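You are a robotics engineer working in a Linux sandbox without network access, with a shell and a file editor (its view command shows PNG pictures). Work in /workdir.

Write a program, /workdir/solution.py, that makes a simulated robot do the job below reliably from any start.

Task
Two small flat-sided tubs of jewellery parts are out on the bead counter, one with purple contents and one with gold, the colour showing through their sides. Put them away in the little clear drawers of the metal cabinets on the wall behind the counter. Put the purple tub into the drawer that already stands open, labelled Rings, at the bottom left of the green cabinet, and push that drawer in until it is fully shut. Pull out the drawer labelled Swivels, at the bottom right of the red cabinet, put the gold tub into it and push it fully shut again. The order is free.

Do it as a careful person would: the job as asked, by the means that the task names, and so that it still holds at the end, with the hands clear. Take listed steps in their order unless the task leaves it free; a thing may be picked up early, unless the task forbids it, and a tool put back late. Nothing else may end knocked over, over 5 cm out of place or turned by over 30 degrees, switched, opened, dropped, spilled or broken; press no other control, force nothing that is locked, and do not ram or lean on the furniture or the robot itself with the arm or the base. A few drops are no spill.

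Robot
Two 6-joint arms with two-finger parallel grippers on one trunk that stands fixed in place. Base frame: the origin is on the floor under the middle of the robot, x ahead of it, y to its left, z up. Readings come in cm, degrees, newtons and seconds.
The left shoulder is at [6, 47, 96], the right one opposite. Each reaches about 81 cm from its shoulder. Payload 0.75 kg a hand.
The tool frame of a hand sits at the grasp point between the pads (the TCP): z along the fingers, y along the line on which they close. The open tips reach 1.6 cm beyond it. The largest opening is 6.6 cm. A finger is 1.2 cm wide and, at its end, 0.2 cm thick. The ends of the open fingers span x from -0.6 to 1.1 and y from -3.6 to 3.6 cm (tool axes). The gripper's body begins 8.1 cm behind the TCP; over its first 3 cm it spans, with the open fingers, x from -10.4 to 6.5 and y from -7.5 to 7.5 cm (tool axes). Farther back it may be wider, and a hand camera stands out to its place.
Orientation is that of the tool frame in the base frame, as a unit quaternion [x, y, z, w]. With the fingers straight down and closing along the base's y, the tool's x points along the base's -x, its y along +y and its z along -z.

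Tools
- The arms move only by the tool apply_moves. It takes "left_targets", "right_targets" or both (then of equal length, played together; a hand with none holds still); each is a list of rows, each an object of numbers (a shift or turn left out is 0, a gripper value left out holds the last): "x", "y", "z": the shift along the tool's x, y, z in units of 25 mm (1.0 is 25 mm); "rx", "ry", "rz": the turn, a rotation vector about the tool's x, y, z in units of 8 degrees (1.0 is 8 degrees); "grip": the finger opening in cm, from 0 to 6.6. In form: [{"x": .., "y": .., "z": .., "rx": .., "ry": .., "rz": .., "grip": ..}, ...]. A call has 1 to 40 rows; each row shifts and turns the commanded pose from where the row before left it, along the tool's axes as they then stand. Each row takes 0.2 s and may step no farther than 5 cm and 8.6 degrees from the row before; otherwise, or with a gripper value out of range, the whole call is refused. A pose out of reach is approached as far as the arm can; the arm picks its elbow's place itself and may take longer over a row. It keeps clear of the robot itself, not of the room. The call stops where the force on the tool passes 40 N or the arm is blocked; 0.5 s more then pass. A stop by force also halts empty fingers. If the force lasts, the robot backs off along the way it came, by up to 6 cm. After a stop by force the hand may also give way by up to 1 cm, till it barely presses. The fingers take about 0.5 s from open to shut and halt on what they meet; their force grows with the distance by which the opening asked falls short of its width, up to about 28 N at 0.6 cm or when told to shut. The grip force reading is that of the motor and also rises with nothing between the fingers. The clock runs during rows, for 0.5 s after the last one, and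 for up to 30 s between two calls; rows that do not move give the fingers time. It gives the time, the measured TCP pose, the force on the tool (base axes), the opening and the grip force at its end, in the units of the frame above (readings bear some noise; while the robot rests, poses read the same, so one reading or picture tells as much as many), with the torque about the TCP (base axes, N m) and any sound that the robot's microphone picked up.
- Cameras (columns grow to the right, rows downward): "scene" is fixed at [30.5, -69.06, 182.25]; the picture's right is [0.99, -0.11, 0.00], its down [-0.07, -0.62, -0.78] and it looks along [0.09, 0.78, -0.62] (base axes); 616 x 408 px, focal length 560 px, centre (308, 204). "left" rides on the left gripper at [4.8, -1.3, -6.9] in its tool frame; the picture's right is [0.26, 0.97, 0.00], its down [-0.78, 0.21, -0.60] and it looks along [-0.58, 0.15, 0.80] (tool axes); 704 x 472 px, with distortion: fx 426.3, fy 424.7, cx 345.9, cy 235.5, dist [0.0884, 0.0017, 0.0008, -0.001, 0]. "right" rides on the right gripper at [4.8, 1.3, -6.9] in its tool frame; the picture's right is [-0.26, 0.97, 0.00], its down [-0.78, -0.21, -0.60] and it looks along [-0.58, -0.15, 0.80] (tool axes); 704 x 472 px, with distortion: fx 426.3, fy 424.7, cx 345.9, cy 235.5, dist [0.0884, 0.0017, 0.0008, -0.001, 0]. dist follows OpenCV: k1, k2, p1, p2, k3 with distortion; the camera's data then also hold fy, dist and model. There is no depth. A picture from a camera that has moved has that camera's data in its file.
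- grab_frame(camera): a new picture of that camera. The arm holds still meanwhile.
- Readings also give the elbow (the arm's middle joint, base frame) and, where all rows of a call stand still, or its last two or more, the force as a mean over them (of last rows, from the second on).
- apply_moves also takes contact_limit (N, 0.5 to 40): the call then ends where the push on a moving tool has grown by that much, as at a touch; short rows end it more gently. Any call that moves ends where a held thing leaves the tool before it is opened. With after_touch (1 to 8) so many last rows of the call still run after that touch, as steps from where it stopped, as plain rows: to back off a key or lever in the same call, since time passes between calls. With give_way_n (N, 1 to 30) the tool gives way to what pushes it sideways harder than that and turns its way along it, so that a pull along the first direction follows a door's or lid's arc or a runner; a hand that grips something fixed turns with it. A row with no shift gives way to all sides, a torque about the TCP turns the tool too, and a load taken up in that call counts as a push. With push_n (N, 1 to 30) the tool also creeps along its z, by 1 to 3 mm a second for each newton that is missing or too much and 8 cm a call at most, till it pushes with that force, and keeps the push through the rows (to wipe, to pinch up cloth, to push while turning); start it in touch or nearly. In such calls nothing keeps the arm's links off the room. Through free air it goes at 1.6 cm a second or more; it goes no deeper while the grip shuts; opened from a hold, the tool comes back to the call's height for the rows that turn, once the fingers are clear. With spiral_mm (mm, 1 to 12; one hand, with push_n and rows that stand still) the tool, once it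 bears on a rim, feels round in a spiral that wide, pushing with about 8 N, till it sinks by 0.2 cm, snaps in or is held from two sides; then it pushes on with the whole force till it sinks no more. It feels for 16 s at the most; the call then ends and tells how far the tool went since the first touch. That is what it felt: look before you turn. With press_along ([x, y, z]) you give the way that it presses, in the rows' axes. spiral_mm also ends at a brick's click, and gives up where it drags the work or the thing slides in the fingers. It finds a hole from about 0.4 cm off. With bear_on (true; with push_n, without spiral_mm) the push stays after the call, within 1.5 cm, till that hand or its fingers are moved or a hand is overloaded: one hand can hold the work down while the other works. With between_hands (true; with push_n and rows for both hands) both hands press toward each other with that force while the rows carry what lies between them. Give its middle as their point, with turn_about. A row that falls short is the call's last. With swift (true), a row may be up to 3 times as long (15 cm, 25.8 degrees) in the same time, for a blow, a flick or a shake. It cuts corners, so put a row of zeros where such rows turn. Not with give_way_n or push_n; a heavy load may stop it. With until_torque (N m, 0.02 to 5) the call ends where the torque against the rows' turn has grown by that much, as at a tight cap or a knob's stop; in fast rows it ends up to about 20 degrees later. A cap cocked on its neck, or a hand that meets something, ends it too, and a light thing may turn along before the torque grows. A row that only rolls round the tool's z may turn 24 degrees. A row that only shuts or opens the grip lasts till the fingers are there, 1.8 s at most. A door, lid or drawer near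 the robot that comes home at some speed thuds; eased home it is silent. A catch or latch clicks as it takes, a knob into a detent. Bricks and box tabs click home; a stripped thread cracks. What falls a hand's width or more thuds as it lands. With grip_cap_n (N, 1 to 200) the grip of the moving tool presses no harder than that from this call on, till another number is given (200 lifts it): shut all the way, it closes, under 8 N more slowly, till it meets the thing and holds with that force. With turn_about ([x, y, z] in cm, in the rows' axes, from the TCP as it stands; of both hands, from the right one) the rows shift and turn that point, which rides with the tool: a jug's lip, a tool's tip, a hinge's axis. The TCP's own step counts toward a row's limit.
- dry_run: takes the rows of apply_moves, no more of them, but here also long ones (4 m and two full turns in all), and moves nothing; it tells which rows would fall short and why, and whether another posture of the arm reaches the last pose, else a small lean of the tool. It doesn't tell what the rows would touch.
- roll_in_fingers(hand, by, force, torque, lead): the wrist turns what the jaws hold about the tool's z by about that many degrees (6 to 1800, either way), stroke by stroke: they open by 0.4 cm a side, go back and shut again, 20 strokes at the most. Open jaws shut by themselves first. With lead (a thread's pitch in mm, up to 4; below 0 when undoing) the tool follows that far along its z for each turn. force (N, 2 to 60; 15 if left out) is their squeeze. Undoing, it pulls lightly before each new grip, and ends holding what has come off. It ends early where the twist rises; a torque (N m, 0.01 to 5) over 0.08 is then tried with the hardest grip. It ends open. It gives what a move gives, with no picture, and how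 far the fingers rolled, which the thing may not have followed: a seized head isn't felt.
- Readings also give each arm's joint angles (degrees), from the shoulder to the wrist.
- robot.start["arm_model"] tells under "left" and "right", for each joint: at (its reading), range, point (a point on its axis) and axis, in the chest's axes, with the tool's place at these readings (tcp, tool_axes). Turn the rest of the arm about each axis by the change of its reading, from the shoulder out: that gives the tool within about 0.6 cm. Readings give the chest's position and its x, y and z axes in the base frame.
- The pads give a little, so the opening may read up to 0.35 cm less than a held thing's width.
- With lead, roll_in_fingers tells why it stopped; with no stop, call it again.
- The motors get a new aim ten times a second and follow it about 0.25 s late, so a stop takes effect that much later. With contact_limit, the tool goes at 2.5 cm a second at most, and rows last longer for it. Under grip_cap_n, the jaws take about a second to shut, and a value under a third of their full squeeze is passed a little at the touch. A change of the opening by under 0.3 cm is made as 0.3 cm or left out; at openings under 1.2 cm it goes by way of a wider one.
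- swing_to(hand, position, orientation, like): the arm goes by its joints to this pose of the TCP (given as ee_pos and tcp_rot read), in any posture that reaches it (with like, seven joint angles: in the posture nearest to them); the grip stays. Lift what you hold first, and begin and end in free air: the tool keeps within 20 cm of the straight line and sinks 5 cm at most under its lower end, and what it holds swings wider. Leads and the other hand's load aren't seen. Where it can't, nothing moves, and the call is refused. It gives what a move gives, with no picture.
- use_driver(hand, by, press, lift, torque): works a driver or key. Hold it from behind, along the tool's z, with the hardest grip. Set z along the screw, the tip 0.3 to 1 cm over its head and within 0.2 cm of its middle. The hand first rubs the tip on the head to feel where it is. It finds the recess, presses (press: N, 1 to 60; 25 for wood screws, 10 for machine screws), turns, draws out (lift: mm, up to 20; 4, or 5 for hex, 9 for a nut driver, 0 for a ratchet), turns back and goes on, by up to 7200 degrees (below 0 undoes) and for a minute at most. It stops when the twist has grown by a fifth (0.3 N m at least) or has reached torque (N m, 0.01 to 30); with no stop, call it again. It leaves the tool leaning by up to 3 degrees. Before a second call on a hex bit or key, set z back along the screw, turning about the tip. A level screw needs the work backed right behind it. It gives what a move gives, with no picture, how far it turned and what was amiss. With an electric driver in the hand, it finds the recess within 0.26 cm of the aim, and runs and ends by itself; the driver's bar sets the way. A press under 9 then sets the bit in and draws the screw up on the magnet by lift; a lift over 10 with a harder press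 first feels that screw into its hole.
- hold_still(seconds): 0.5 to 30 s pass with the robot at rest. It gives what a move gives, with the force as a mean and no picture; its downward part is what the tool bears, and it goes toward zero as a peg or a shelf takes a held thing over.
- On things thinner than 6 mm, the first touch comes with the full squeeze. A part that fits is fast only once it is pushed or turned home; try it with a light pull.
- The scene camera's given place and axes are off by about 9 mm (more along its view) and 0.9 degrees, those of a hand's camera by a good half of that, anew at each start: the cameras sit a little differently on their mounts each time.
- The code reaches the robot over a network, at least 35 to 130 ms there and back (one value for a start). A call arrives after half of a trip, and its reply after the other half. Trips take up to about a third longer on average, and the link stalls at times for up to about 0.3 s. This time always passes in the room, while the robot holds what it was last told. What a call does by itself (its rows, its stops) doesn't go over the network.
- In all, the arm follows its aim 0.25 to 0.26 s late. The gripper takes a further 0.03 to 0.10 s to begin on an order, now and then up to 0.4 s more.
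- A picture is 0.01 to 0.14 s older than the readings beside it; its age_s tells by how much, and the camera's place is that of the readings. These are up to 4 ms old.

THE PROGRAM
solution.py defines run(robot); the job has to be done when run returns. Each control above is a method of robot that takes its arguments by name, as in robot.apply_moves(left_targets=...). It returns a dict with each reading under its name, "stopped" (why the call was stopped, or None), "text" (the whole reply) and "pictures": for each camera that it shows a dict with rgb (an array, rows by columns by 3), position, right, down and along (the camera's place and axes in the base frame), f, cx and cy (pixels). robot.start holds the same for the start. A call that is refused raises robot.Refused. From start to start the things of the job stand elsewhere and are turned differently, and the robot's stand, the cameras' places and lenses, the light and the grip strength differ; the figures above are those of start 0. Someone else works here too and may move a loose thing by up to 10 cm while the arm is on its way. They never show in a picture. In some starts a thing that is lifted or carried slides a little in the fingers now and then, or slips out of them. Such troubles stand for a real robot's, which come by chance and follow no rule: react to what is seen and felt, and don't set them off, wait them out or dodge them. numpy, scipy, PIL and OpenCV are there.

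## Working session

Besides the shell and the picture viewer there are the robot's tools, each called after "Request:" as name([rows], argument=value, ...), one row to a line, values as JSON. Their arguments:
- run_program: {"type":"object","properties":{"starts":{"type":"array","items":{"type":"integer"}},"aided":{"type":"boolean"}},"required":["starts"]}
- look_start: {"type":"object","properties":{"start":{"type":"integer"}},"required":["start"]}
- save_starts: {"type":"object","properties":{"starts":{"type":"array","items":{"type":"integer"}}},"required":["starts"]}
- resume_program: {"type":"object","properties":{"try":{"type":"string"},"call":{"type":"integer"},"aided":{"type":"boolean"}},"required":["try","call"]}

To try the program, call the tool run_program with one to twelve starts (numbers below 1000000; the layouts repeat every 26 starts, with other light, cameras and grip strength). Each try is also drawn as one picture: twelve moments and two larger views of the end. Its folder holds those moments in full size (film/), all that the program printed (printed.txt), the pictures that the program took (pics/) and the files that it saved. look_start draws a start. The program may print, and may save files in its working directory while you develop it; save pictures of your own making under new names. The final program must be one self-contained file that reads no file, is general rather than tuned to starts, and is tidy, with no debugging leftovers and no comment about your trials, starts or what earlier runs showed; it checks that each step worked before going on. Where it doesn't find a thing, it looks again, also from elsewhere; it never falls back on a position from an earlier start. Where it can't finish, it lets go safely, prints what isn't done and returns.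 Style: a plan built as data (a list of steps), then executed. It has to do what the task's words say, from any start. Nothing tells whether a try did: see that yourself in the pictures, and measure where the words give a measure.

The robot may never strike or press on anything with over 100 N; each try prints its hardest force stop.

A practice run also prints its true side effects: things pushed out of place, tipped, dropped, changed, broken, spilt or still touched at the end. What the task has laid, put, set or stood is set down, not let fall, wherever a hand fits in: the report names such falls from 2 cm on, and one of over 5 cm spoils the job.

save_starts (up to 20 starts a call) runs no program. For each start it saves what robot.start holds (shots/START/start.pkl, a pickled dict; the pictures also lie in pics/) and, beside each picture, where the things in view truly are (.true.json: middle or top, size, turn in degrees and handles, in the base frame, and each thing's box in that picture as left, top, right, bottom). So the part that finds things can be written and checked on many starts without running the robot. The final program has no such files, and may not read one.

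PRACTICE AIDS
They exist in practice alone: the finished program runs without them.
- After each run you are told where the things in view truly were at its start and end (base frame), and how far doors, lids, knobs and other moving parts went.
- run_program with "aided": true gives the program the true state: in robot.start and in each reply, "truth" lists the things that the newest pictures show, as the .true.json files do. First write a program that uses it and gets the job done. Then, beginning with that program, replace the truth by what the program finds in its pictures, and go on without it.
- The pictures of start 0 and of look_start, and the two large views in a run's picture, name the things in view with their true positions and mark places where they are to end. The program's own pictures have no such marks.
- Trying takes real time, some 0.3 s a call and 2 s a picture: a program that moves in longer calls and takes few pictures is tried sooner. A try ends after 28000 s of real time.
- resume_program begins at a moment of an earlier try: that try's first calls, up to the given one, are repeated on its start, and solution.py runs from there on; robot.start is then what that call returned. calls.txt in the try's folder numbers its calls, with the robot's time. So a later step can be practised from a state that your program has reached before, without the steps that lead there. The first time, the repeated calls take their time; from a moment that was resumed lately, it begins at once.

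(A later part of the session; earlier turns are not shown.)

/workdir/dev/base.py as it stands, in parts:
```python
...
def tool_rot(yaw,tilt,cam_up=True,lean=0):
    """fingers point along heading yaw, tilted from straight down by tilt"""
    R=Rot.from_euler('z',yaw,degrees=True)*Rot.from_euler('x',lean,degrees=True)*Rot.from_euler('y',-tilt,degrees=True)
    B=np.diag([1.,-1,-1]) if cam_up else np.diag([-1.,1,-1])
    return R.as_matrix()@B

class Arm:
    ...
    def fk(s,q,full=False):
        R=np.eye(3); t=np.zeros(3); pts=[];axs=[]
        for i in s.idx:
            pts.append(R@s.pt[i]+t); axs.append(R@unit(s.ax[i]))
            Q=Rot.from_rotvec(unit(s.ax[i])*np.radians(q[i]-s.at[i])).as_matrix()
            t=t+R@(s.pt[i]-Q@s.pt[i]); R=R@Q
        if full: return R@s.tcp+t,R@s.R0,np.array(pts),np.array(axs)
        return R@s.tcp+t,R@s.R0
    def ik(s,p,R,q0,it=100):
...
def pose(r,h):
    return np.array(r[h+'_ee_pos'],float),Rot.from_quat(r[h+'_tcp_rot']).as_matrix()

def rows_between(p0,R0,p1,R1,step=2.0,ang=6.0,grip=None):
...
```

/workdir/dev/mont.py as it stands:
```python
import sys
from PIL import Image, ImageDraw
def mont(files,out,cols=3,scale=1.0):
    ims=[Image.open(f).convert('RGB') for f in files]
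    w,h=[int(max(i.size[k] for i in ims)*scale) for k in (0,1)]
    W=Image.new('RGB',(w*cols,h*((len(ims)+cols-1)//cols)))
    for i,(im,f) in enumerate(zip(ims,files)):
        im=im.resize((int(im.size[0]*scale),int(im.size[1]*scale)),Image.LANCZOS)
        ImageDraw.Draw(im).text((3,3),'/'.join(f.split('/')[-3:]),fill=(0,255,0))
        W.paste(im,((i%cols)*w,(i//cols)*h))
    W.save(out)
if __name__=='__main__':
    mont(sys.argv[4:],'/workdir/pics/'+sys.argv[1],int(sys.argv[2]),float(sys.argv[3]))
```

View /workdir/pics/m.png

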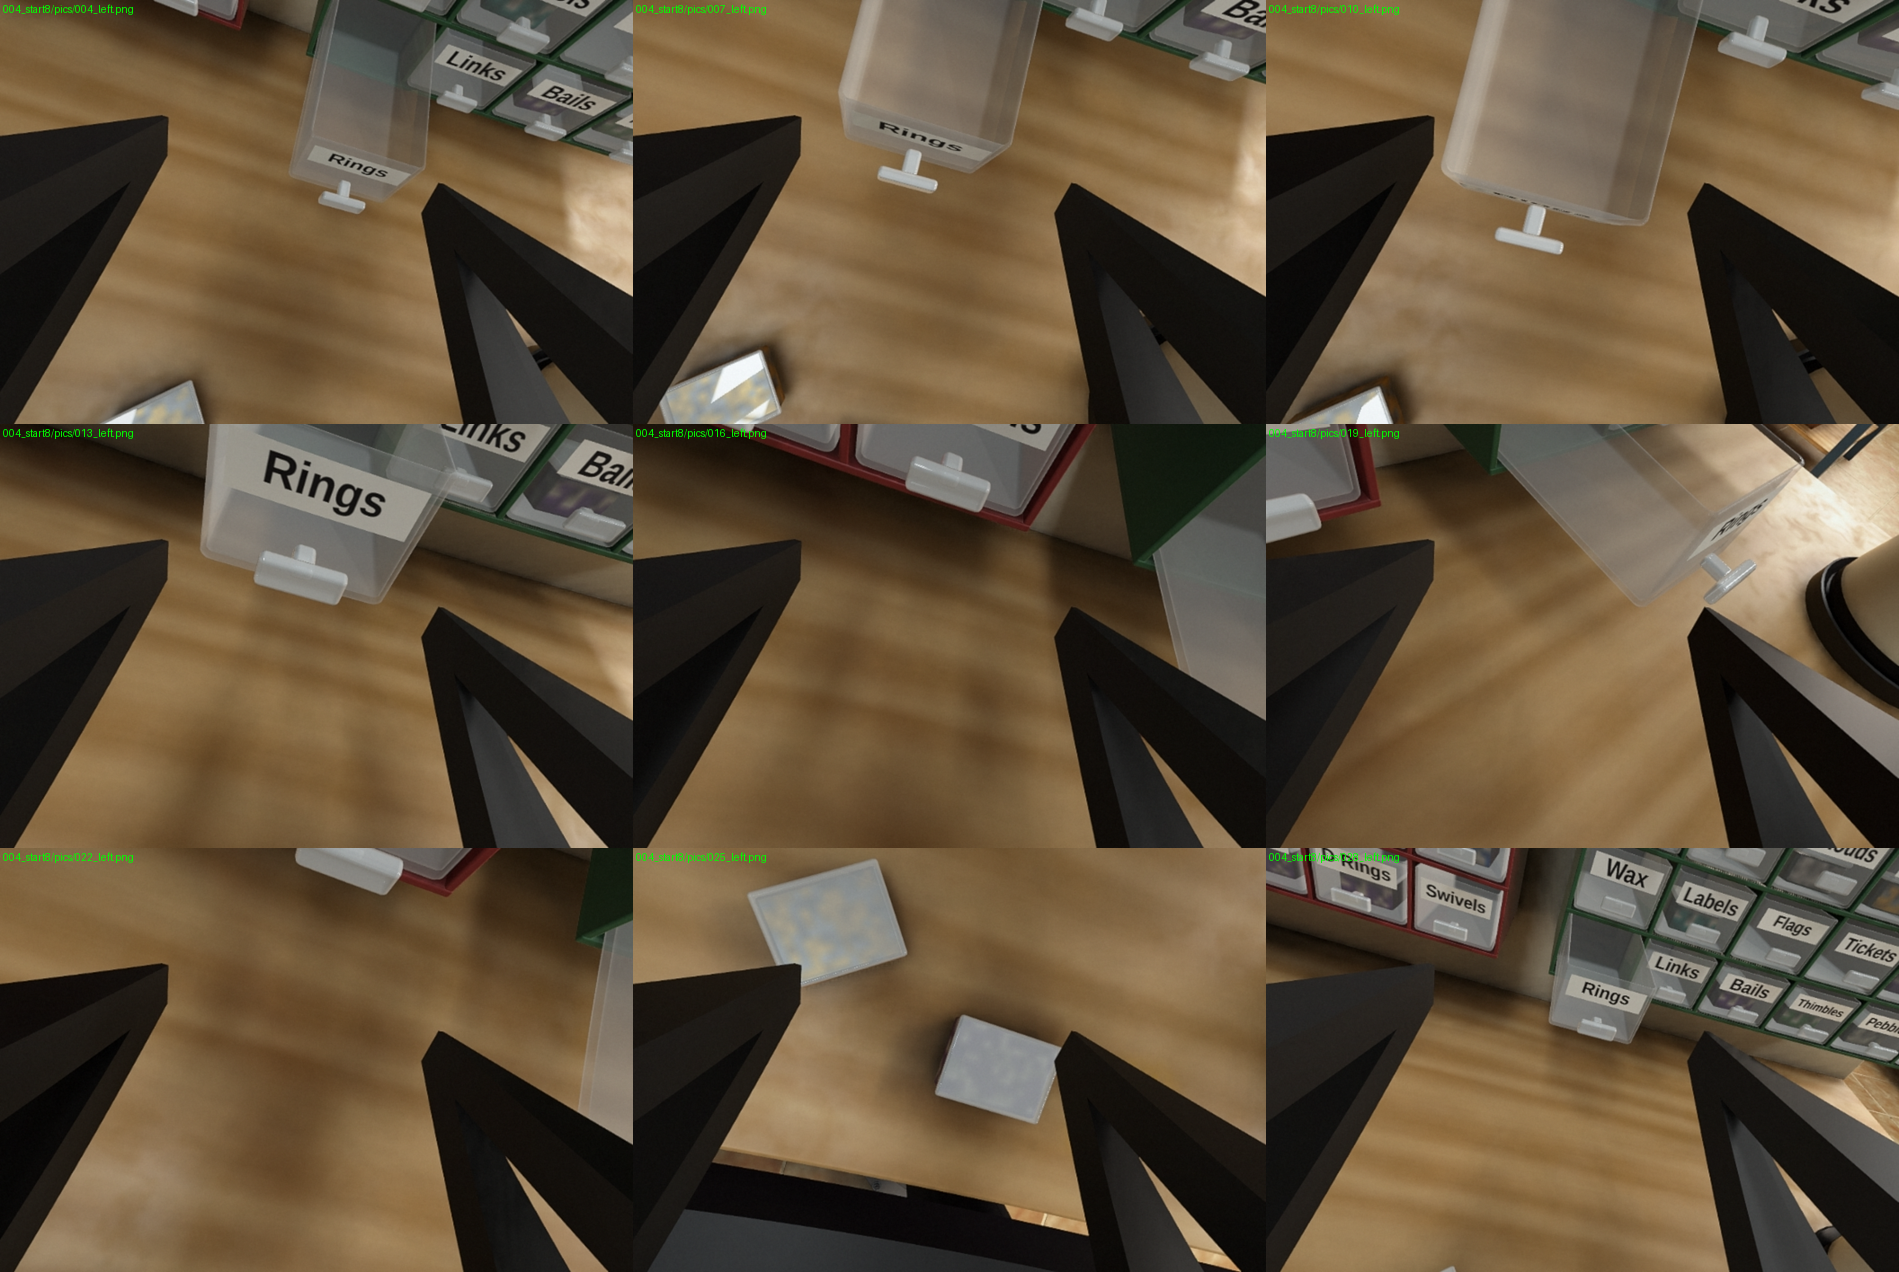

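```bash
cd /workdir/dev; cat > c2.py <<'E'
from base import *
for h in ('left','right'):
  for s in range(0,26,2):
    S=pickle.load(open(f'/workdir/shots/{s}/start.pkl','rb'))
    p,R=pose(S,h); c=S['pictures'][h]
    C=np.array([c['right'],c['down'],c['along']]).T
    g=c['rgb'].max(2); m=(cv2.GaussianBlur(g,(0,0),1)<0.6*np.median(g[:150,200:500])).astype(np.uint8)
    print(h,s,(R.T@(c['position']-p)).round(2),Rot.from_matrix(R.T@C).as_euler('xyz',degrees=True).round(2),c['f'],c['fy'],c['cx'],c['cy'],c['dist'][:4],c['rgb'].shape)
E
python3 c2.py; python3 mont.py m.png 5 0.5 ../shots/{1,2,3,4,5,6,7,8,9,10}/pics/000_left.png ../shots/{1,2,3,4,5,6,7,8,9,10}/pics/000_right.png
```

```text
left 0 [ 4.71 -1.21 -6.99] [-3.668e+01 -3.000e-02  7.524e+01] 426.3 424.7 345.9 235.5 [ 0.0884  0.0017  0.0008 -0.001 ] (472, 704, 3)
left 2 [ 4.87 -1.28 -6.98] [-3.666e+01  1.000e-02  7.521e+01] 426.3 424.7 345.9 235.5 [ 0.0884  0.0017  0.0008 -0.001 ] (472, 704, 3)
left 4 [ 4.88 -1.26 -6.99] [-3.658e+01  7.000e-02  7.514e+01] 426.3 424.7 345.9 235.5 [ 0.0884  0.0017  0.0008 -0.001 ] (472, 704, 3)
left 6 [ 4.77 -1.35 -7.01] [-3.671e+01 -4.000e-02  7.530e+01] 426.3 424.7 345.9 235.5 [ 0.0884  0.0017  0.0008 -0.001 ] (472, 704, 3)
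left 8 [ 4.83 -1.32 -6.99] [-3.651e+01  6.000e-02  7.526e+01] 426.3 424.7 345.9 235.5 [ 0.0884  0.0017  0.0008 -0.001 ] (472, 704, 3)
left 10 [ 4.77 -1.34 -6.97] [-36.7    0.15  75.03] 426.3 424.7 345.9 235.5 [ 0.0884  0.0017  0.0008 -0.001 ] (472, 704, 3)
left 12 [ 4.82 -1.26 -7.  ] [-3.664e+01  2.000e-02  7.511e+01] 426.3 424.7 345.9 235.5 [ 0.0884  0.0017  0.0008 -0.001 ] (472, 704, 3)
left 14 [ 4.81 -1.28 -6.99] [-3.650e+01  7.000e-02  7.526e+01] 426.3 424.7 345.9 235.5 [ 0.0884  0.0017  0.0008 -0.001 ] (472, 704, 3)
left 16 [ 4.78 -1.19 -7.  ] [-36.75   0.    75.09] 426.3 424.7 345.9 235.5 [ 0.0884  0.0017  0.0008 -0.001 ] (472, 704, 3)
left 18 [ 4.8  -1.36 -7.  ] [-3.668e+01  5.000e-02  7.521e+01] 426.3 424.7 345.9 235.5 [ 0.0884  0.0017  0.0008 -0.001 ] (472, 704, 3)
left 20 [ 4.83 -1.29 -7.  ] [-3.664e+01 -2.000e-02  7.519e+01] 426.3 424.7 345.9 235.5 [ 0.0884  0.0017  0.0008 -0.001 ] (472, 704, 3)
left 22 [ 4.79 -1.17 -7.01] [-3.657e+01  5.000e-02  7.523e+01] 426.3 424.7 345.9 235.5 [ 0.0884  0.0017  0.0008 -0.001 ] (472, 704, 3)
left 24 [ 4.8  -1.38 -7.03] [-3.648e+01 -2.000e-02  7.511e+01] 426.3 424.7 345.9 235.5 [ 0.0884  0.0017  0.0008 -0.001 ] (472, 704, 3)
right 0 [ 4.81  1.2  -6.88] [-3.6660e+01  6.0000e-02  1.0488e+02] 426.3 424.7 345.9 235.5 [ 0.0884  0.0017  0.0008 -0.001 ] (472, 704, 3)
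right 2 [ 4.7   1.31 -6.89] [-36.67   0.13 104.88] 426.3 424.7 345.9 235.5 [ 0.0884  0.0017  0.0008 -0.001 ] (472, 704, 3)
right 4 [ 4.74  1.32 -6.89] [-3.6600e+01 -7.0000e-02  1.0479e+02] 426.3 424.7 345.9 235.5 [ 0.0884  0.0017  0.0008 -0.001 ] (472, 704, 3)
right 6 [ 4.8   1.33 -6.9 ] [-3.6610e+01  7.0000e-02  1.0491e+02] 426.3 424.7 345.9 235.5 [ 0.0884  0.0017  0.0008 -0.001 ] (472, 704, 3)
right 8 [ 4.76  1.34 -6.91] [-36.57  -0.11 104.89] 426.3 424.7 345.9 235.5 [ 0.0884  0.0017  0.0008 -0.001 ] (472, 704, 3)
right 10 [ 4.84  1.31 -6.89] [-3.6680e+01  8.0000e-02  1.0479e+02] 426.3 424.7 345.9 235.5 [ 0.0884  0.0017  0.0008 -0.001 ] (472, 704, 3)
right 12 [ 4.72  1.29 -6.91] [-3.665e+01 -1.000e-02  1.048e+02] 426.3 424.7 345.9 235.5 [ 0.0884  0.0017  0.0008 -0.001 ] (472, 704, 3)
right 14 [ 4.76  1.34 -6.9 ] [-3.6580e+01  7.0000e-02  1.0499e+02] 426.3 424.7 345.9 235.5 [ 0.0884  0.0017  0.0008 -0.001 ] (472, 704, 3)
right 16 [ 4.72  1.2  -6.88] [-3.6710e+01 -2.0000e-02  1.0475e+02] 426.3 424.7 345.9 235.5 [ 0.0884  0.0017  0.0008 -0.001 ] (472, 704, 3)
right 18 [ 4.8   1.34 -6.89] [-3.6630e+01 -3.0000e-02  1.0483e+02] 426.3 424.7 345.9 235.5 [ 0.0884  0.0017  0.0008 -0.001 ] (472, 704, 3)
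right 20 [ 4.76  1.33 -6.93] [-3.6680e+01 -7.0000e-02  1.0483e+02] 426.3 424.7 345.9 235.5 [ 0.0884  0.0017  0.0008 -0.001 ] (472, 704, 3)
right 22 [ 4.73  1.22 -6.86] [-36.64   0.13 104.78] 426.3 424.7 345.9 235.5 [ 0.0884  0.0017  0.0008 -0.001 ] (472, 704, 3)
right 24 [ 4.82  1.33 -6.89] [-3.6690e+01 -3.0000e-02  1.0474e+02] 426.3 424.7 345.9 235.5 [ 0.0884  0.0017  0.0008 -0.001 ] (472, 704, 3)
```

View /workdir/pics/m.png

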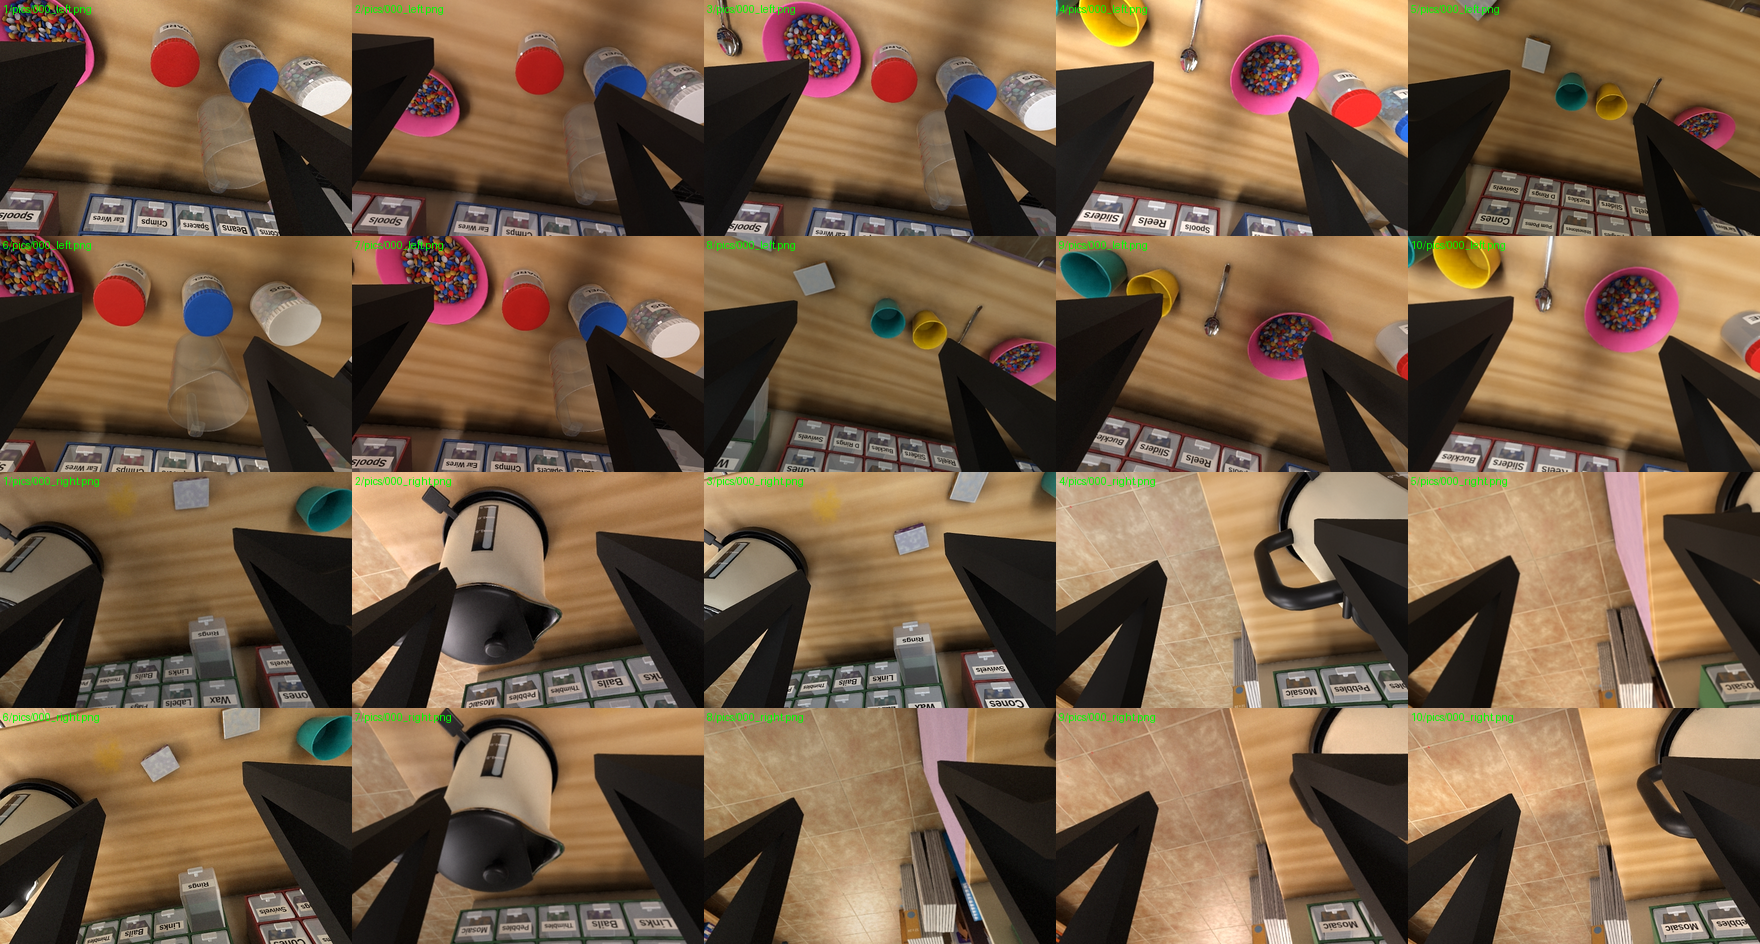

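```bash
cd /workdir/dev; cat > zoom.py <<'E'
import sys, numpy as np
from PIL import Image, ImageDraw
def zoom(f,box,k,gain=1.0,grid=20):
    im=Image.open(f).convert('RGB') if isinstance(f,str) else Image.fromarray(f)
    im=im.crop(box)
    a=np.asarray(im).astype(float)/255
    if gain!=1: a=np.clip(a**(1/gain),0,1)
    im=Image.fromarray((a*255).astype(np.uint8)).resize((int(im.size[0]*k),int(im.size[1]*k)),Image.BICUBIC)
    d=ImageDraw.Draw(im)
    if grid:
      for x in range(-(-box[0]//grid)*grid,box[2],grid):
        X=(x-box[0]+.5)*k; d.line([X,0,X,6],fill=(0,255,0)); d.text((X+2,6),str(x),fill=(0,255,0))
      for y in range(-(-box[1]//grid)*grid,box[3],grid):
        Y=(y-box[1]+.5)*k; d.line([0,Y,6,Y],fill=(0,255,0)); d.text((8,Y-5),str(y),fill=(0,255,0))
    return im
def stack(ims,out,cols=2):
    w=max(i.size[0] for i in ims);h=max(i.size[1] for i in ims)
    W=Image.new('RGB',(w*cols,h*((len(ims)+cols-1)//cols)))
    for i,im in enumerate(ims): W.paste(im,((i%cols)*w,(i//cols)*h))
    W.save('/workdir/pics/'+out)
E
python3 - <<'E'
from zoom import *
P='/workdir/runs/004_start8/pics/'
stack([zoom(P+'013_left.png',(200,0,704,230),1.9),zoom(P+'016_left.png',(140,0,644,230),1.9),zoom(P+'028_left.png',(0,0,504,230),1.9),zoom(P+'019_left.png',(200,0,704,230),1.9),zoom(P+'004_left.png',(200,0,704,250),1.9),zoom(P+'010_left.png',(180,0,684,290),1.9)],'m.png')
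E
```

```text
(no output)
```

View /workdir/pics/m.png

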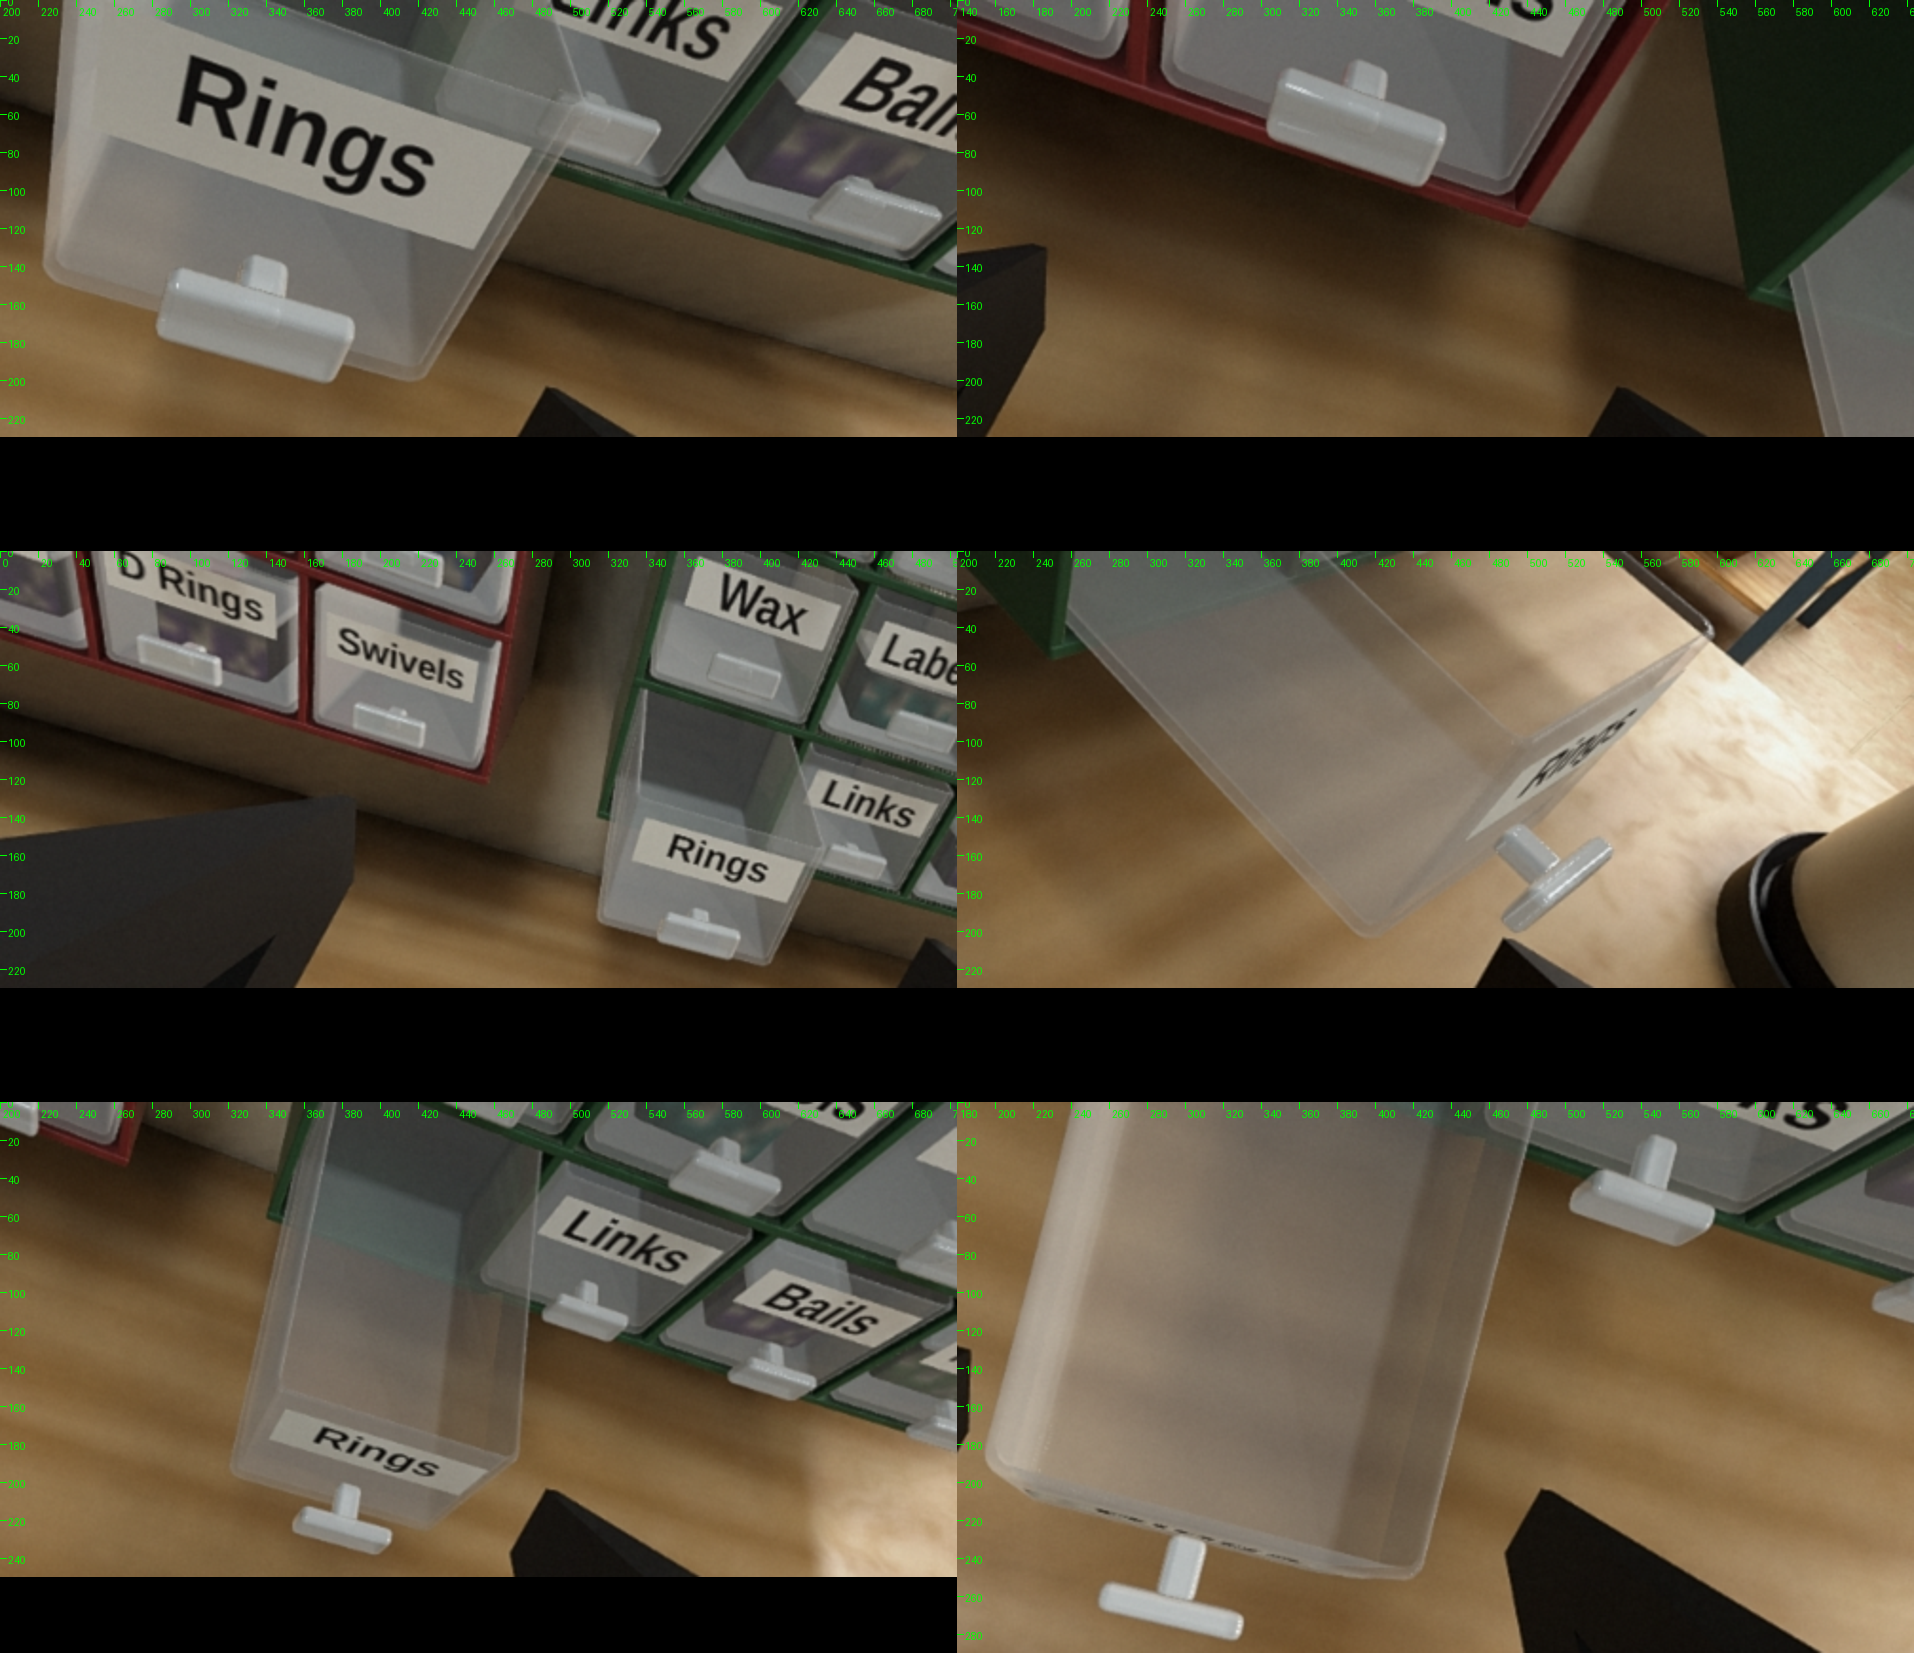

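```bash
cd /workdir/dev; cat > ba0.py <<'E'
from base import *
import json
from scipy.optimize import least_squares
P='/workdir/runs/004_start8/pics/'
def cam(n):
    c=json.load(open(P+n+'_left.json')); return c
def proj(c,d,X):
    R=np.array([c['right'],c['down'],c['along']]).T; R=Rot.from_matrix(R).as_matrix()
    R=Rot.from_rotvec(d[3:]).as_matrix()@R; p=np.array(c['position'])+d[:3]
    Y=(np.array(X,float)-p)@R
    K=np.array([[c['f'],0,c['cx']],[0,c['fy'],c['cy']],[0,0,1]])
    return cv2.projectPoints(Y.reshape(-1,3),np.zeros(3),np.zeros(3),K,np.array(c['dist'],float))[0].reshape(-1,2)
names=dict(xf=65.8,lw=3,l0=101.5,l1=103.5,w=3.7,zb=98.5,zt=104.3,xc=66,fw=4.3,fz=98,o13=11.5)
yr=17.2
D=dict(rings=(yr,0),links=(yr-8.2,0),bails=(yr-16.4,0),wax=(yr,6.6),labels=(yr-8.2,6.6),swiv=(yr+14,0))
obs={'028':(10.09,[('swiv','TR',252.6,57.4),('swiv','BR',249.5,79.5),('swiv','BL',172,55.3),('wax','TL',366.3,4.7),('wax','TR',442.6,30),('wax','BR',434.2,52.6),('wax','BL',360.5,27.9),('links','TL',430.5,114.2),('links','TR',491.6,134.2),('links','BR',483.2,150),('links','BL',424.2,131),('rings','TL',338.9,140.5),('rings','TR',424.2,166.3),('rings','BR',415.3,184.7),('rings','BL',332.6,161),('swiv','FR',256.8,122),('rings','FL',314.7,139.5),('swiv','H',204.7,91.6),('wax','H',391.6,65.3),('rings','H',367.4,202),('rings','bl',313.5,195),('rings','br',405.5,219),('rings','tr',436,154)]),
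'004':(11.5,[('rings','TL',350,162),('rings','TR',456.8,193.7),('rings','BR',442.6,206.8),('rings','BL',342,177.4),('links','TL',497.9,49.5),('links','TR',581,76.3),('links','BR',563.2,96.8),('links','BL',482.6,71.6),('bails','TL',605.8,88.4),('bails','TR',685.8,114.7),('bails','BR',662,133.7),('bails','BL',585.8,109),('rings','H',380,225.3),('links','H',507.9,113),('bails','H',606.3,144.7),('labels','H',581.6,43),('swiv','FR',267.9,33),('rings','FL',340.5,61),('rings','tr',473,188.4),('rings','br',425,226.3),('rings','bl',320.6,196.8)]),
'013':(None,[('rings','TR',479.5,77.9),('rings','BR',449,131),('rings','BL',249,69),('rings','H',334.7,170.5),('rings','bl',222,146),('rings','br',421,203),('rings','tr',508,52.6),('bails','TL',650,17.4),('bails','BL',619,54.7),('links','BR',583,42.6),('bails','H',660.5,114.7)])}
def f(x,verbose=False):
    g=dict(zip(names,x)); out=[]
    for i,(n,(op,O)) in enumerate(obs.items()):
        d=x[len(names)+6*i:][:6]; X=[]
        if op is None: op=g['o13']
        for dr,k,u,v in O:
            y,dz=D[dr]; o=op if dr=='rings' else 0
            if k=='H': X.append((64.2-o,y,100.2+dz))
            elif k[0]=='F': X.append((g['xc'],y+(g['fw'] if k[1]=='L' else -g['fw']),g['fz']))
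            elif k.isupper(): X.append((g['xf']-o,y+(g['lw'] if k[1]=='L' else -g['lw']),dz+(g['l1'] if k[0]=='T' else g['l0'])))
            else: X.append((g['xf']-o,y+(g['w'] if k[1]=='l' else -g['w']),dz+(g['zt'] if k[0]=='t' else g['zb'])))
        e=proj(cam(n),d,X)-np.array([o[2:] for o in O])+.5
        if verbose: print(n,d[:3].round(2),np.degrees(d[3:]).round(2),np.abs(e).mean())
        out.append(e.ravel())
    return np.concatenate(out)
r=least_squares(f,np.r_[list(names.values()),np.zeros(18)])
print(dict(zip(names,r.x.round(2).tolist()))); f(r.x,True)
E
python3 ba0.py
```

```text
{'xf': 65.7, 'lw': 3.12, 'l0': 101.71, 'l1': 103.48, 'w': 3.58, 'zb': 98.64, 'zt': 104.33, 'xc': 65.92, 'fw': 4.28, 'fz': 98.0, 'o13': 11.29}
028 [0.25 0.37 0.17] [-3.59  0.5   0.23] 0.6607859576460995
004 [ 0.29  0.16 -0.16] [-3.04  0.3   2.12] 0.8353417868510594
013 [0.51 0.26 0.15] [-3.12  0.38  1.02] 0.9125135172996143
```

```bash
cd /workdir/dev; cat > e2.py <<'E'
LOG=[]
def run(robot):
    def swing(h,p,R,like=None):
        kw=dict(like=like) if like else {}
        r=robot.swing_to(hand=h,position=list(map(float,p)),orientation=list(map(float,Rot.from_matrix(R).as_quat())),**kw)
        print(h,r[h+'_ee_pos'],r[h+'_joint angles'],r['stopped']); return r
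    def pic(tag,r,c):
        g=robot.grab_frame(camera=c); LOG.append((tag,r,g['pictures'][c]))
    r=swing('right',(30,-14,124),tool_rot(90,100),[60,-20,0,110,60,60,90])
    for op in (6.6,5,3.5,2,0,6.6):
        r=robot.apply_moves(right_targets=[dict(grip=op)]); print(r['right_opening'],r['t']); pic('open%s'%op,r,'right')
    for yaw in (0,-45,-90,-135,-180):
        r=swing('left',(30,6,120),tool_rot(yaw,0,False))
        pic('yaw%d'%yaw,r,'right')
        r=robot.apply_moves(left_targets=[dict(grip=4.7)]); pic('yaw%d_47'%yaw,r,'right')
        r=robot.apply_moves(left_targets=[dict(grip=6.6)])
    r=swing('left',(30,20,116),tool_rot(-180,0,False)); pic('far',r,'right')
    r=swing('left',(30,20,116),tool_rot(-90,0,False)); pic('far',r,'right')
    r=swing('left',(30,20,116),tool_rot(0,0,False)); pic('far',r,'right')
    pickle.dump(LOG,open('log.pkl','wb'))
E
cat base.py e2.py > ../solution.py
```

```text
(no output)
```

Request:
run_program(starts=[4])

```text
start 4: the program crashed; ended at 0 s after 1 calls; force stops 0; side effects: none; picture: runs/005_start4/film.png
truly, at the start (base frame, cm): rings tub middle [28.2, 2.2, 87.4], turned -174.0 degrees; rings compartment top [59.6, -2.8, 98.8], turned -90.0 degrees; rings drawer middle [61.4, -2.8, 100.4], slid to 11.5 (shut 0.0, open 11.5); swivels drawer middle [72.9, 11.2, 100.4], slid to 0.0 (shut 0.0, open 11.5); swivels tub middle [38.0, 14.3, 87.4], turned 72.0 degrees; kettle lid middle [41.1, -33.5, 107.5], turned to -0.0 degrees (shut 0.0, open 82.0); kettle middle [41.0, -36.3, 97.4], turned -90.0 degrees; kettle switch middle [31.3, -38.7, 89.8], turned to 0.0 degrees (shut 0.0, open 14.0); sequin bowl middle [38.0, 57.4, 88.8], turned 0.0 degrees; sequin spoon middle [36.0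, 43.4, 86.7], turned 0.0 degrees; portion cup middle [36.0, 33.4, 89.3], turned 0.0 degrees; spare jar cap middle [38.0, 71.0, 94.1], turned -90.0 degrees; kettle base middle [41.0, -33.2, 87.1], turned -90.0 degrees; portion cup middle [36.0, 24.4, 89.3], turned 0.0 degrees; spare jar middle [38.0, 71.0, 90.2], turned -90.0 degrees; seals tub middle [70.1, -43.8, 113.5], turned -87.0 degrees
truly, at the end (base frame, cm): rings tub middle [28.2, 2.2, 87.4], turned -174.0 degrees; rings compartment top [59.6, -2.8, 98.8], turned -90.0 degrees; rings drawer middle [61.4, -2.8, 100.4], slid to 11.5 (shut 0.0, open 11.5); swivels drawer middle [72.9, 11.2, 100.4], slid to 0.0 (shut 0.0, open 11.5); swivels tub middle [38.0, 14.3, 87.4], turned 72.0 degrees; kettle lid middle [41.1, -33.5, 107.5], turned to -0.0 degrees (shut 0.0, open 82.0); kettle middle [41.0, -36.3, 97.4], turned -90.0 degrees; kettle switch middle [31.3, -38.7, 89.8], turned to 0.0 degrees (shut 0.0, open 14.0); sequin bowl middle [38.0, 57.4, 88.8], turned 0.0 degrees; sequin spoon middle [36.0, 43.4, 86.7], turned 0.0 degrees; portion cup middle [36.0, 33.4, 89.3], turned 0.0 degrees; spare jar cap middle [38.0, 71.0, 94.1], turned -90.0 degrees; kettle base middle [41.0, -33.2, 87.1], turned -90.0 degrees; portion cup middle [36.0, 24.4, 89.3], turned 0.0 degrees; spare jar middle [38.0, 71.0, 90.2], turned -90.0 degrees; seals tub middle [70.1, -43.8, 113.5], turned -87.0 degrees
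truly, parts that move: rings drawer slides from 0 (shut) to 115 (open) mm: 115 at the start, 115 to 115 on the way, 115 at the end; swivels drawer slides from 0 (shut) to 115 (open) mm: 0 at the start, 0 to 0 on the way, 0 at the end; kettle lid turns from 0 (shut) to 82 (open) degrees: -0 at the start, -0 to -0 on the way, -0 at the end; kettle switch turns from 0 (shut) to 14 (open) degrees: 0 at the start, 0 to 0 on the way, 0 at the end
Traceback (most recent call last):
  File "solution.py", line 62, in run
    r=swing('right',(30,-14,124),tool_rot(90,100),[60,-20,0,110,60,60,90])
  File "solution.py", line 58, in swing
    r=robot.swing_to(hand=h,position=list(map(float,p)),orientation=list(map(float,Rot.from_matrix(R).as_quat())),**kw)
Refused: it found no way there; nothing moved
```

```bash
cd /workdir/dev; cat > chk.py <<'E'
from base import *
S=pickle.load(open('/workdir/shots/4/start.pkl','rb'))
def sols(h,p,R):
    arm=Arm(S['arm_model'][h],np.array(S['chest position']))
    out=[]
    for a in (30,70,-30):
      for q0 in ([a,0,0,90,0,50,150],[a,0,0,90,0,50,-150],[a,0,0,90,0,50,0],[a,0,0,90,150,-50,0],[a,0,0,90,-150,-50,0],[a,0,0,90,0,-50,0],[a,0,0,90,0,-50,150],[a,0,0,90,0,-50,-150]):
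        q,e=arm.ik(np.array(p,float),R,q0)
        if e<.05 and not any(np.abs(q-o).max()<2 for o in out): out.append(q)
    print(h,p,[o.round(0).tolist() for o in out])
sols('right',(30,-14,124),tool_rot(90,100))
sols('right',(30,-14,124),tool_rot(90,54,False))
sols('right',(30,-14,124),tool_rot(70,54,False))
for yaw in (0,-45,-90,-135,-180,45,90): sols('left',(30,6,120),tool_rot(yaw,0,False))
E
python3 chk.py
```

```text
right (30, -14, 124) [[29.0, -15.0, 0.0, 116.0, 107.0, 64.0, 72.0], [29.0, -15.0, 0.0, 116.0, -73.0, -64.0, -108.0]]
right (30, -14, 124) [[35.0, -10.0, 0.0, 82.0, 43.0, 75.0, -54.0], [35.0, -10.0, 0.0, 82.0, -137.0, -75.0, 126.0]]
right (30, -14, 124) [[44.0, -17.0, 0.0, 89.0, 24.0, 59.0, -29.0], [44.0, -17.0, 0.0, 89.0, -156.0, -59.0, 151.0]]
left (30, 6, 120) []
left (30, 6, 120) []
left (30, 6, 120) []
left (30, 6, 120) []
left (30, 6, 120) []
left (30, 6, 120) []
left (30, 6, 120) []
```

```bash
cd /workdir/dev; cat >> base.py <<'E'

class Hand:
    def __init__(s,robot,h):
        s.robot=robot; s.h=h; S=robot.start
        s.arm=Arm(S['arm_model'][h],np.array(S['chest position'])) if 'arm_model' in S else None
        s.r=S; s.cmd=pose(S,h); s.qc=np.array(S[h+'_joint angles'],float)
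    def send(s,rows,**kw):
        for i in range(0,len(rows),40):
            s.r=s.robot.apply_moves(**{s.h+'_targets':rows[i:i+40]},**kw)
            if s.r['stopped']: print('STOP',s.r['stopped']); break
        return s.r
    def line(s,p,R,step=2.0,ang=6.0,**kw):
        p=np.array(p,float)
        s.send(rows_between(*s.cmd,p,R,step,ang),**kw); s.cmd=(p,R)
        s.qc=s.arm.ik(p,R,s.r[s.h+'_joint angles'])[0]
        return s.r
    def joints(s,p,R,seed):
        q,e=s.arm.ik(np.array(p,float),R,seed); assert e<.1,(p,e)
        n=int(np.ceil(np.abs(q-s.qc).max()/5))+1; rows=[]
        for k in range(1,n+1):
            nxt=s.arm.fk(s.qc+(q-s.qc)*k/n); rows+=rows_between(*s.cmd,*nxt,4.5,8.4); s.cmd=nxt
        s.qc=q
        return s.send(rows)
    def grip(s,g,**kw): return s.send([dict(grip=g)],**kw)
    def show(s,tag=''):
        p,R=pose(s.r,s.h)
        print(tag,'t',s.r['t'],'p',p,'lag',(p-s.cmd[0]).round(2),np.degrees(Rot.from_matrix(R@s.cmd[1].T).as_rotvec()).round(1),'q',s.r[s.h+'_joint angles'],'F',s.r[s.h+'_wrist_force'],'o',s.r[s.h+'_opening'],s.r[s.h+'_grip_force'])
E
cat > e2.py <<'E'
LOG=[]
def run(robot):
    L=Hand(robot,'left'); Rr=Hand(robot,'right')
    def pic(tag,r,c):
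        g=robot.grab_frame(camera=c); LOG.append((tag,r,g['pictures'][c]))
    Rr.line((28,-40,124),tool_rot(0,15,False)); Rr.show()
    Rr.joints((25,-10,126),tool_rot(80,70,False),[35,-10,0,82,43,75,-54]); Rr.show()
    r=Rr.joints((25,-4,118),tool_rot(90,105),[29,-15,0,116,107,64,72]); Rr.show()
    for op in (6.6,5,3.5,2,0,6.6):
        r=Rr.grip(op); print(r['right_opening'],r['t']); pic('open%s'%op,r,'right')
    for yaw in (0,-45,-90,-135,-180):
        r=L.line((25,17,114),tool_rot(yaw,0,False)); L.show()
        pic('yaw%d'%yaw,r,'right')
        r=L.grip(4.7); pic('yaw%d_47'%yaw,r,'right')
        r=L.grip(6.6)
    for yaw in (-180,-90,0):
        r=L.line((25,32,104),tool_rot(yaw,0,False)); L.show(); pic('far',r,'right')
    pickle.dump(LOG,open('log.pkl','wb'))
E
cat base.py e2.py > ../solution.py
```

```text
(no output)
```

Request:
run_program(starts=[4])

```text
start 4: the program ran to its end; ended at 59 s after 46 calls; force stops 0; side effects: none; picture: runs/006_start4/film.png
truly, at the start (base frame, cm): rings tub middle [28.2, 2.2, 87.4], turned -174.0 degrees; rings compartment top [59.6, -2.8, 98.8], turned -90.0 degrees; rings drawer middle [61.4, -2.8, 100.4], slid to 11.5 (shut 0.0, open 11.5); swivels drawer middle [72.9, 11.2, 100.4], slid to 0.0 (shut 0.0, open 11.5); swivels tub middle [38.0, 14.3, 87.4], turned 72.0 degrees; kettle lid middle [41.1, -33.5, 107.5], turned to -0.0 degrees (shut 0.0, open 82.0); kettle middle [41.0, -36.3, 97.4], turned -90.0 degrees; kettle switch middle [31.3, -38.7, 89.8], turned to 0.0 degrees (shut 0.0, open 14.0); sequin bowl middle [38.0, 57.4, 88.8], turned 0.0 degrees; sequin spoon middle [36.0, 43.4, 86.7], turned 0.0 degrees; portion cup middle [36.0, 33.4, 89.3], turned 0.0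 degrees; spare jar cap middle [38.0, 71.0, 94.1], turned -90.0 degrees; kettle base middle [41.0, -33.2, 87.1], turned -90.0 degrees; portion cup middle [36.0, 24.4, 89.3], turned 0.0 degrees; spare jar middle [38.0, 71.0, 90.2], turned -90.0 degrees; seals tub middle [70.1, -43.8, 113.5], turned -87.0 degrees
truly, at the end (base frame, cm): rings tub middle [28.2, 2.2, 87.4], turned -174.0 degrees; rings compartment top [59.6, -2.8, 98.8], turned -90.0 degrees; rings drawer middle [61.4, -2.8, 100.4], slid to 11.5 (shut 0.0, open 11.5); swivels drawer middle [72.9, 11.2, 100.4], slid to 0.0 (shut 0.0, open 11.5); swivels tub middle [38.0, 14.3, 87.4], turned 72.0 degrees; portion cup middle [36.0, 33.4, 89.3], turned 0.0 degrees; portion cup middle [36.0, 24.4, 89.3], turned 0.0 degrees; sequin spoon middle [36.0, 43.4, 86.7], turned 0.0 degrees; sequin bowl middle [38.0, 57.4, 88.8], turned 0.0 degrees; kettle lid middle [41.1, -33.5, 107.5], turned to -0.0 degrees (shut 0.0, open 82.0); spare jar cap middle [38.0, 71.0, 94.1], turned -90.0 degrees; elastic drawer middle [42.8, 31.0, 65.0], slid to 0.0 (shut 0.0, open 36.0); kettle middle [41.0, -36.3, 97.4], turned -90.0 degrees; spare jar middle [38.0, 71.0, 90.2], turned -90.0 degrees
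truly, parts that move: rings drawer slides from 0 (shut) to 115 (open) mm: 115 at the start, 115 to 115 on the way, 115 at the end; swivels drawer slides from 0 (shut) to 115 (open) mm: 0 at the start, 0 to 0 on the way, 0 at the end; kettle lid turns from 0 (shut) to 82 (open) degrees: -0 at the start, -0 to -0 on the way, -0 at the end; kettle switch turns from 0 (shut) to 14 (open) degrees: 0 at the start, 0 to 0 on the way, 0 at the end; elastic drawer slides from 0 (shut) to 360 (open) mm: 0 at the start, 0 to 0 on the way, 0 at the end
 t 1.8 p [ 28.2  -39.75 123.39] lag [ 0.2   0.25 -0.61] [-0.5  1.   0.2] q [23.1, -22.5, 0.0, 78.6, -6.3, 111.1, 19.9] F [1.7, -0.4, -8.8] o 6.59 0.0
 t 5.7 p [ 24.86 -10.18 126.14] lag [-0.14 -0.18  0.14] [-0.7 -0.7  0.1] q [49.8, -20.8, 0.0, 97.4, 41.6, 45.0, -44.5] F [1.6, -2.3, 7.1] o 6.59 0.0
 t 14.3 p [ 24.9   -3.88 117.97] lag [-0.1   0.12 -0.03] [-0.5 -1.1  0. ] q [51.4, -4.4, 0.0, 121.0, 132.9, 55.9, 41.4] F [-1.5, 0.6, 6.7] o 6.59 0.0
6.59 15.1
5.0 16.2
3.51 17.3
2.0 18.4
0.0 19.5
6.59 21.7
 t 25.6 p [ 24.92  17.35 113.61] lag [-0.08  0.35 -0.39] [ 0.5 -0.2  0.1] q [57.7, 0.6, 0.0, 74.6, -0.4, 105.1, 57.6] F [-7.4, 12.7, -12.4] o 6.59 0.0
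 t 30.9 p [ 24.94  17.1  113.81] lag [-0.06  0.1  -0.19] [ 0.6 -0.3  0.2] q [58.0, 1.3, 0.0, 73.4, -0.6, 105.8, 13.0] F [-3.5, 4.3, -2.4] o 6.59 0.0
 t 36.2 p [ 24.98  17.09 113.77] lag [-0.02  0.09 -0.23] [ 0.7 -0.1  0.2] q [57.9, 1.4, 0.0, 73.4, -0.5, 105.8, -32.1] F [-6.1, 7.9, -7.1] o 6.59 0.0
 t 40.6 p [ 24.97  17.07 113.8 ] lag [-0.03  0.07 -0.2 ] [ 0.8 -0.2  0.4] q [58.0, 1.4, 0.0, 73.3, -0.6, 105.8, -76.8] F [-3.4, 3.5, -1.3] o 6.59 0.0
 t 45.9 p [ 25.01  17.12 113.77] lag [ 0.01  0.12 -0.23] [ 0.9 -0.2  0.2] q [57.9, 1.5, 0.0, 73.3, -0.7, 105.9, -122.1] F [-7.4, 13.1, -12.5] o 6.59 0.0
 t 51.4 p [ 25.35  31.85 103.84] lag [ 0.35 -0.15 -0.16] [ 1.   0.5 -0. ] q [38.5, -20.6, 0.0, 115.1, -0.5, 86.5, -141.5] F [9.8, -8.6, 6.6] o 6.59 0.1
 t 55.1 p [ 25.26  32.02 103.68] lag [ 0.26  0.02 -0.32] [ 0.9  0.4 -0.6] q [38.2, -21.0, 0.0, 115.7, -0.5, 86.1, -52.5] F [9.7, -9.1, 5.8] o 6.59 0.0
 t 58.8 p [ 25.2   31.98 103.65] lag [ 0.2  -0.02 -0.35] [ 1.   0.3 -0.3] q [38.5, -21.1, 0.0, 115.9, -0.5, 86.1, 38.1] F [8.3, -5.1, 2.1] o 6.59 0.0
```

```bash
cd /workdir/dev; python3 - <<'E'
from zoom import *
import pickle
L=pickle.load(open('/workdir/runs/006_start4/log.pkl','rb'))
print([l[0] for l in L])
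stack([zoom(L[i][2]['rgb'],(0,0,704,472),0.9,1.8,50) for i in (2,4,6,7,10,14,16,17,18)],'m.png',3)
E
```

```text
['open6.6', 'open5', 'open3.5', 'open2', 'open0', 'open6.6', 'yaw0', 'yaw0_47', 'yaw-45', 'yaw-45_47', 'yaw-90', 'yaw-90_47', 'yaw-135', 'yaw-135_47', 'yaw-180', 'yaw-180_47', 'far', 'far', 'far']
```

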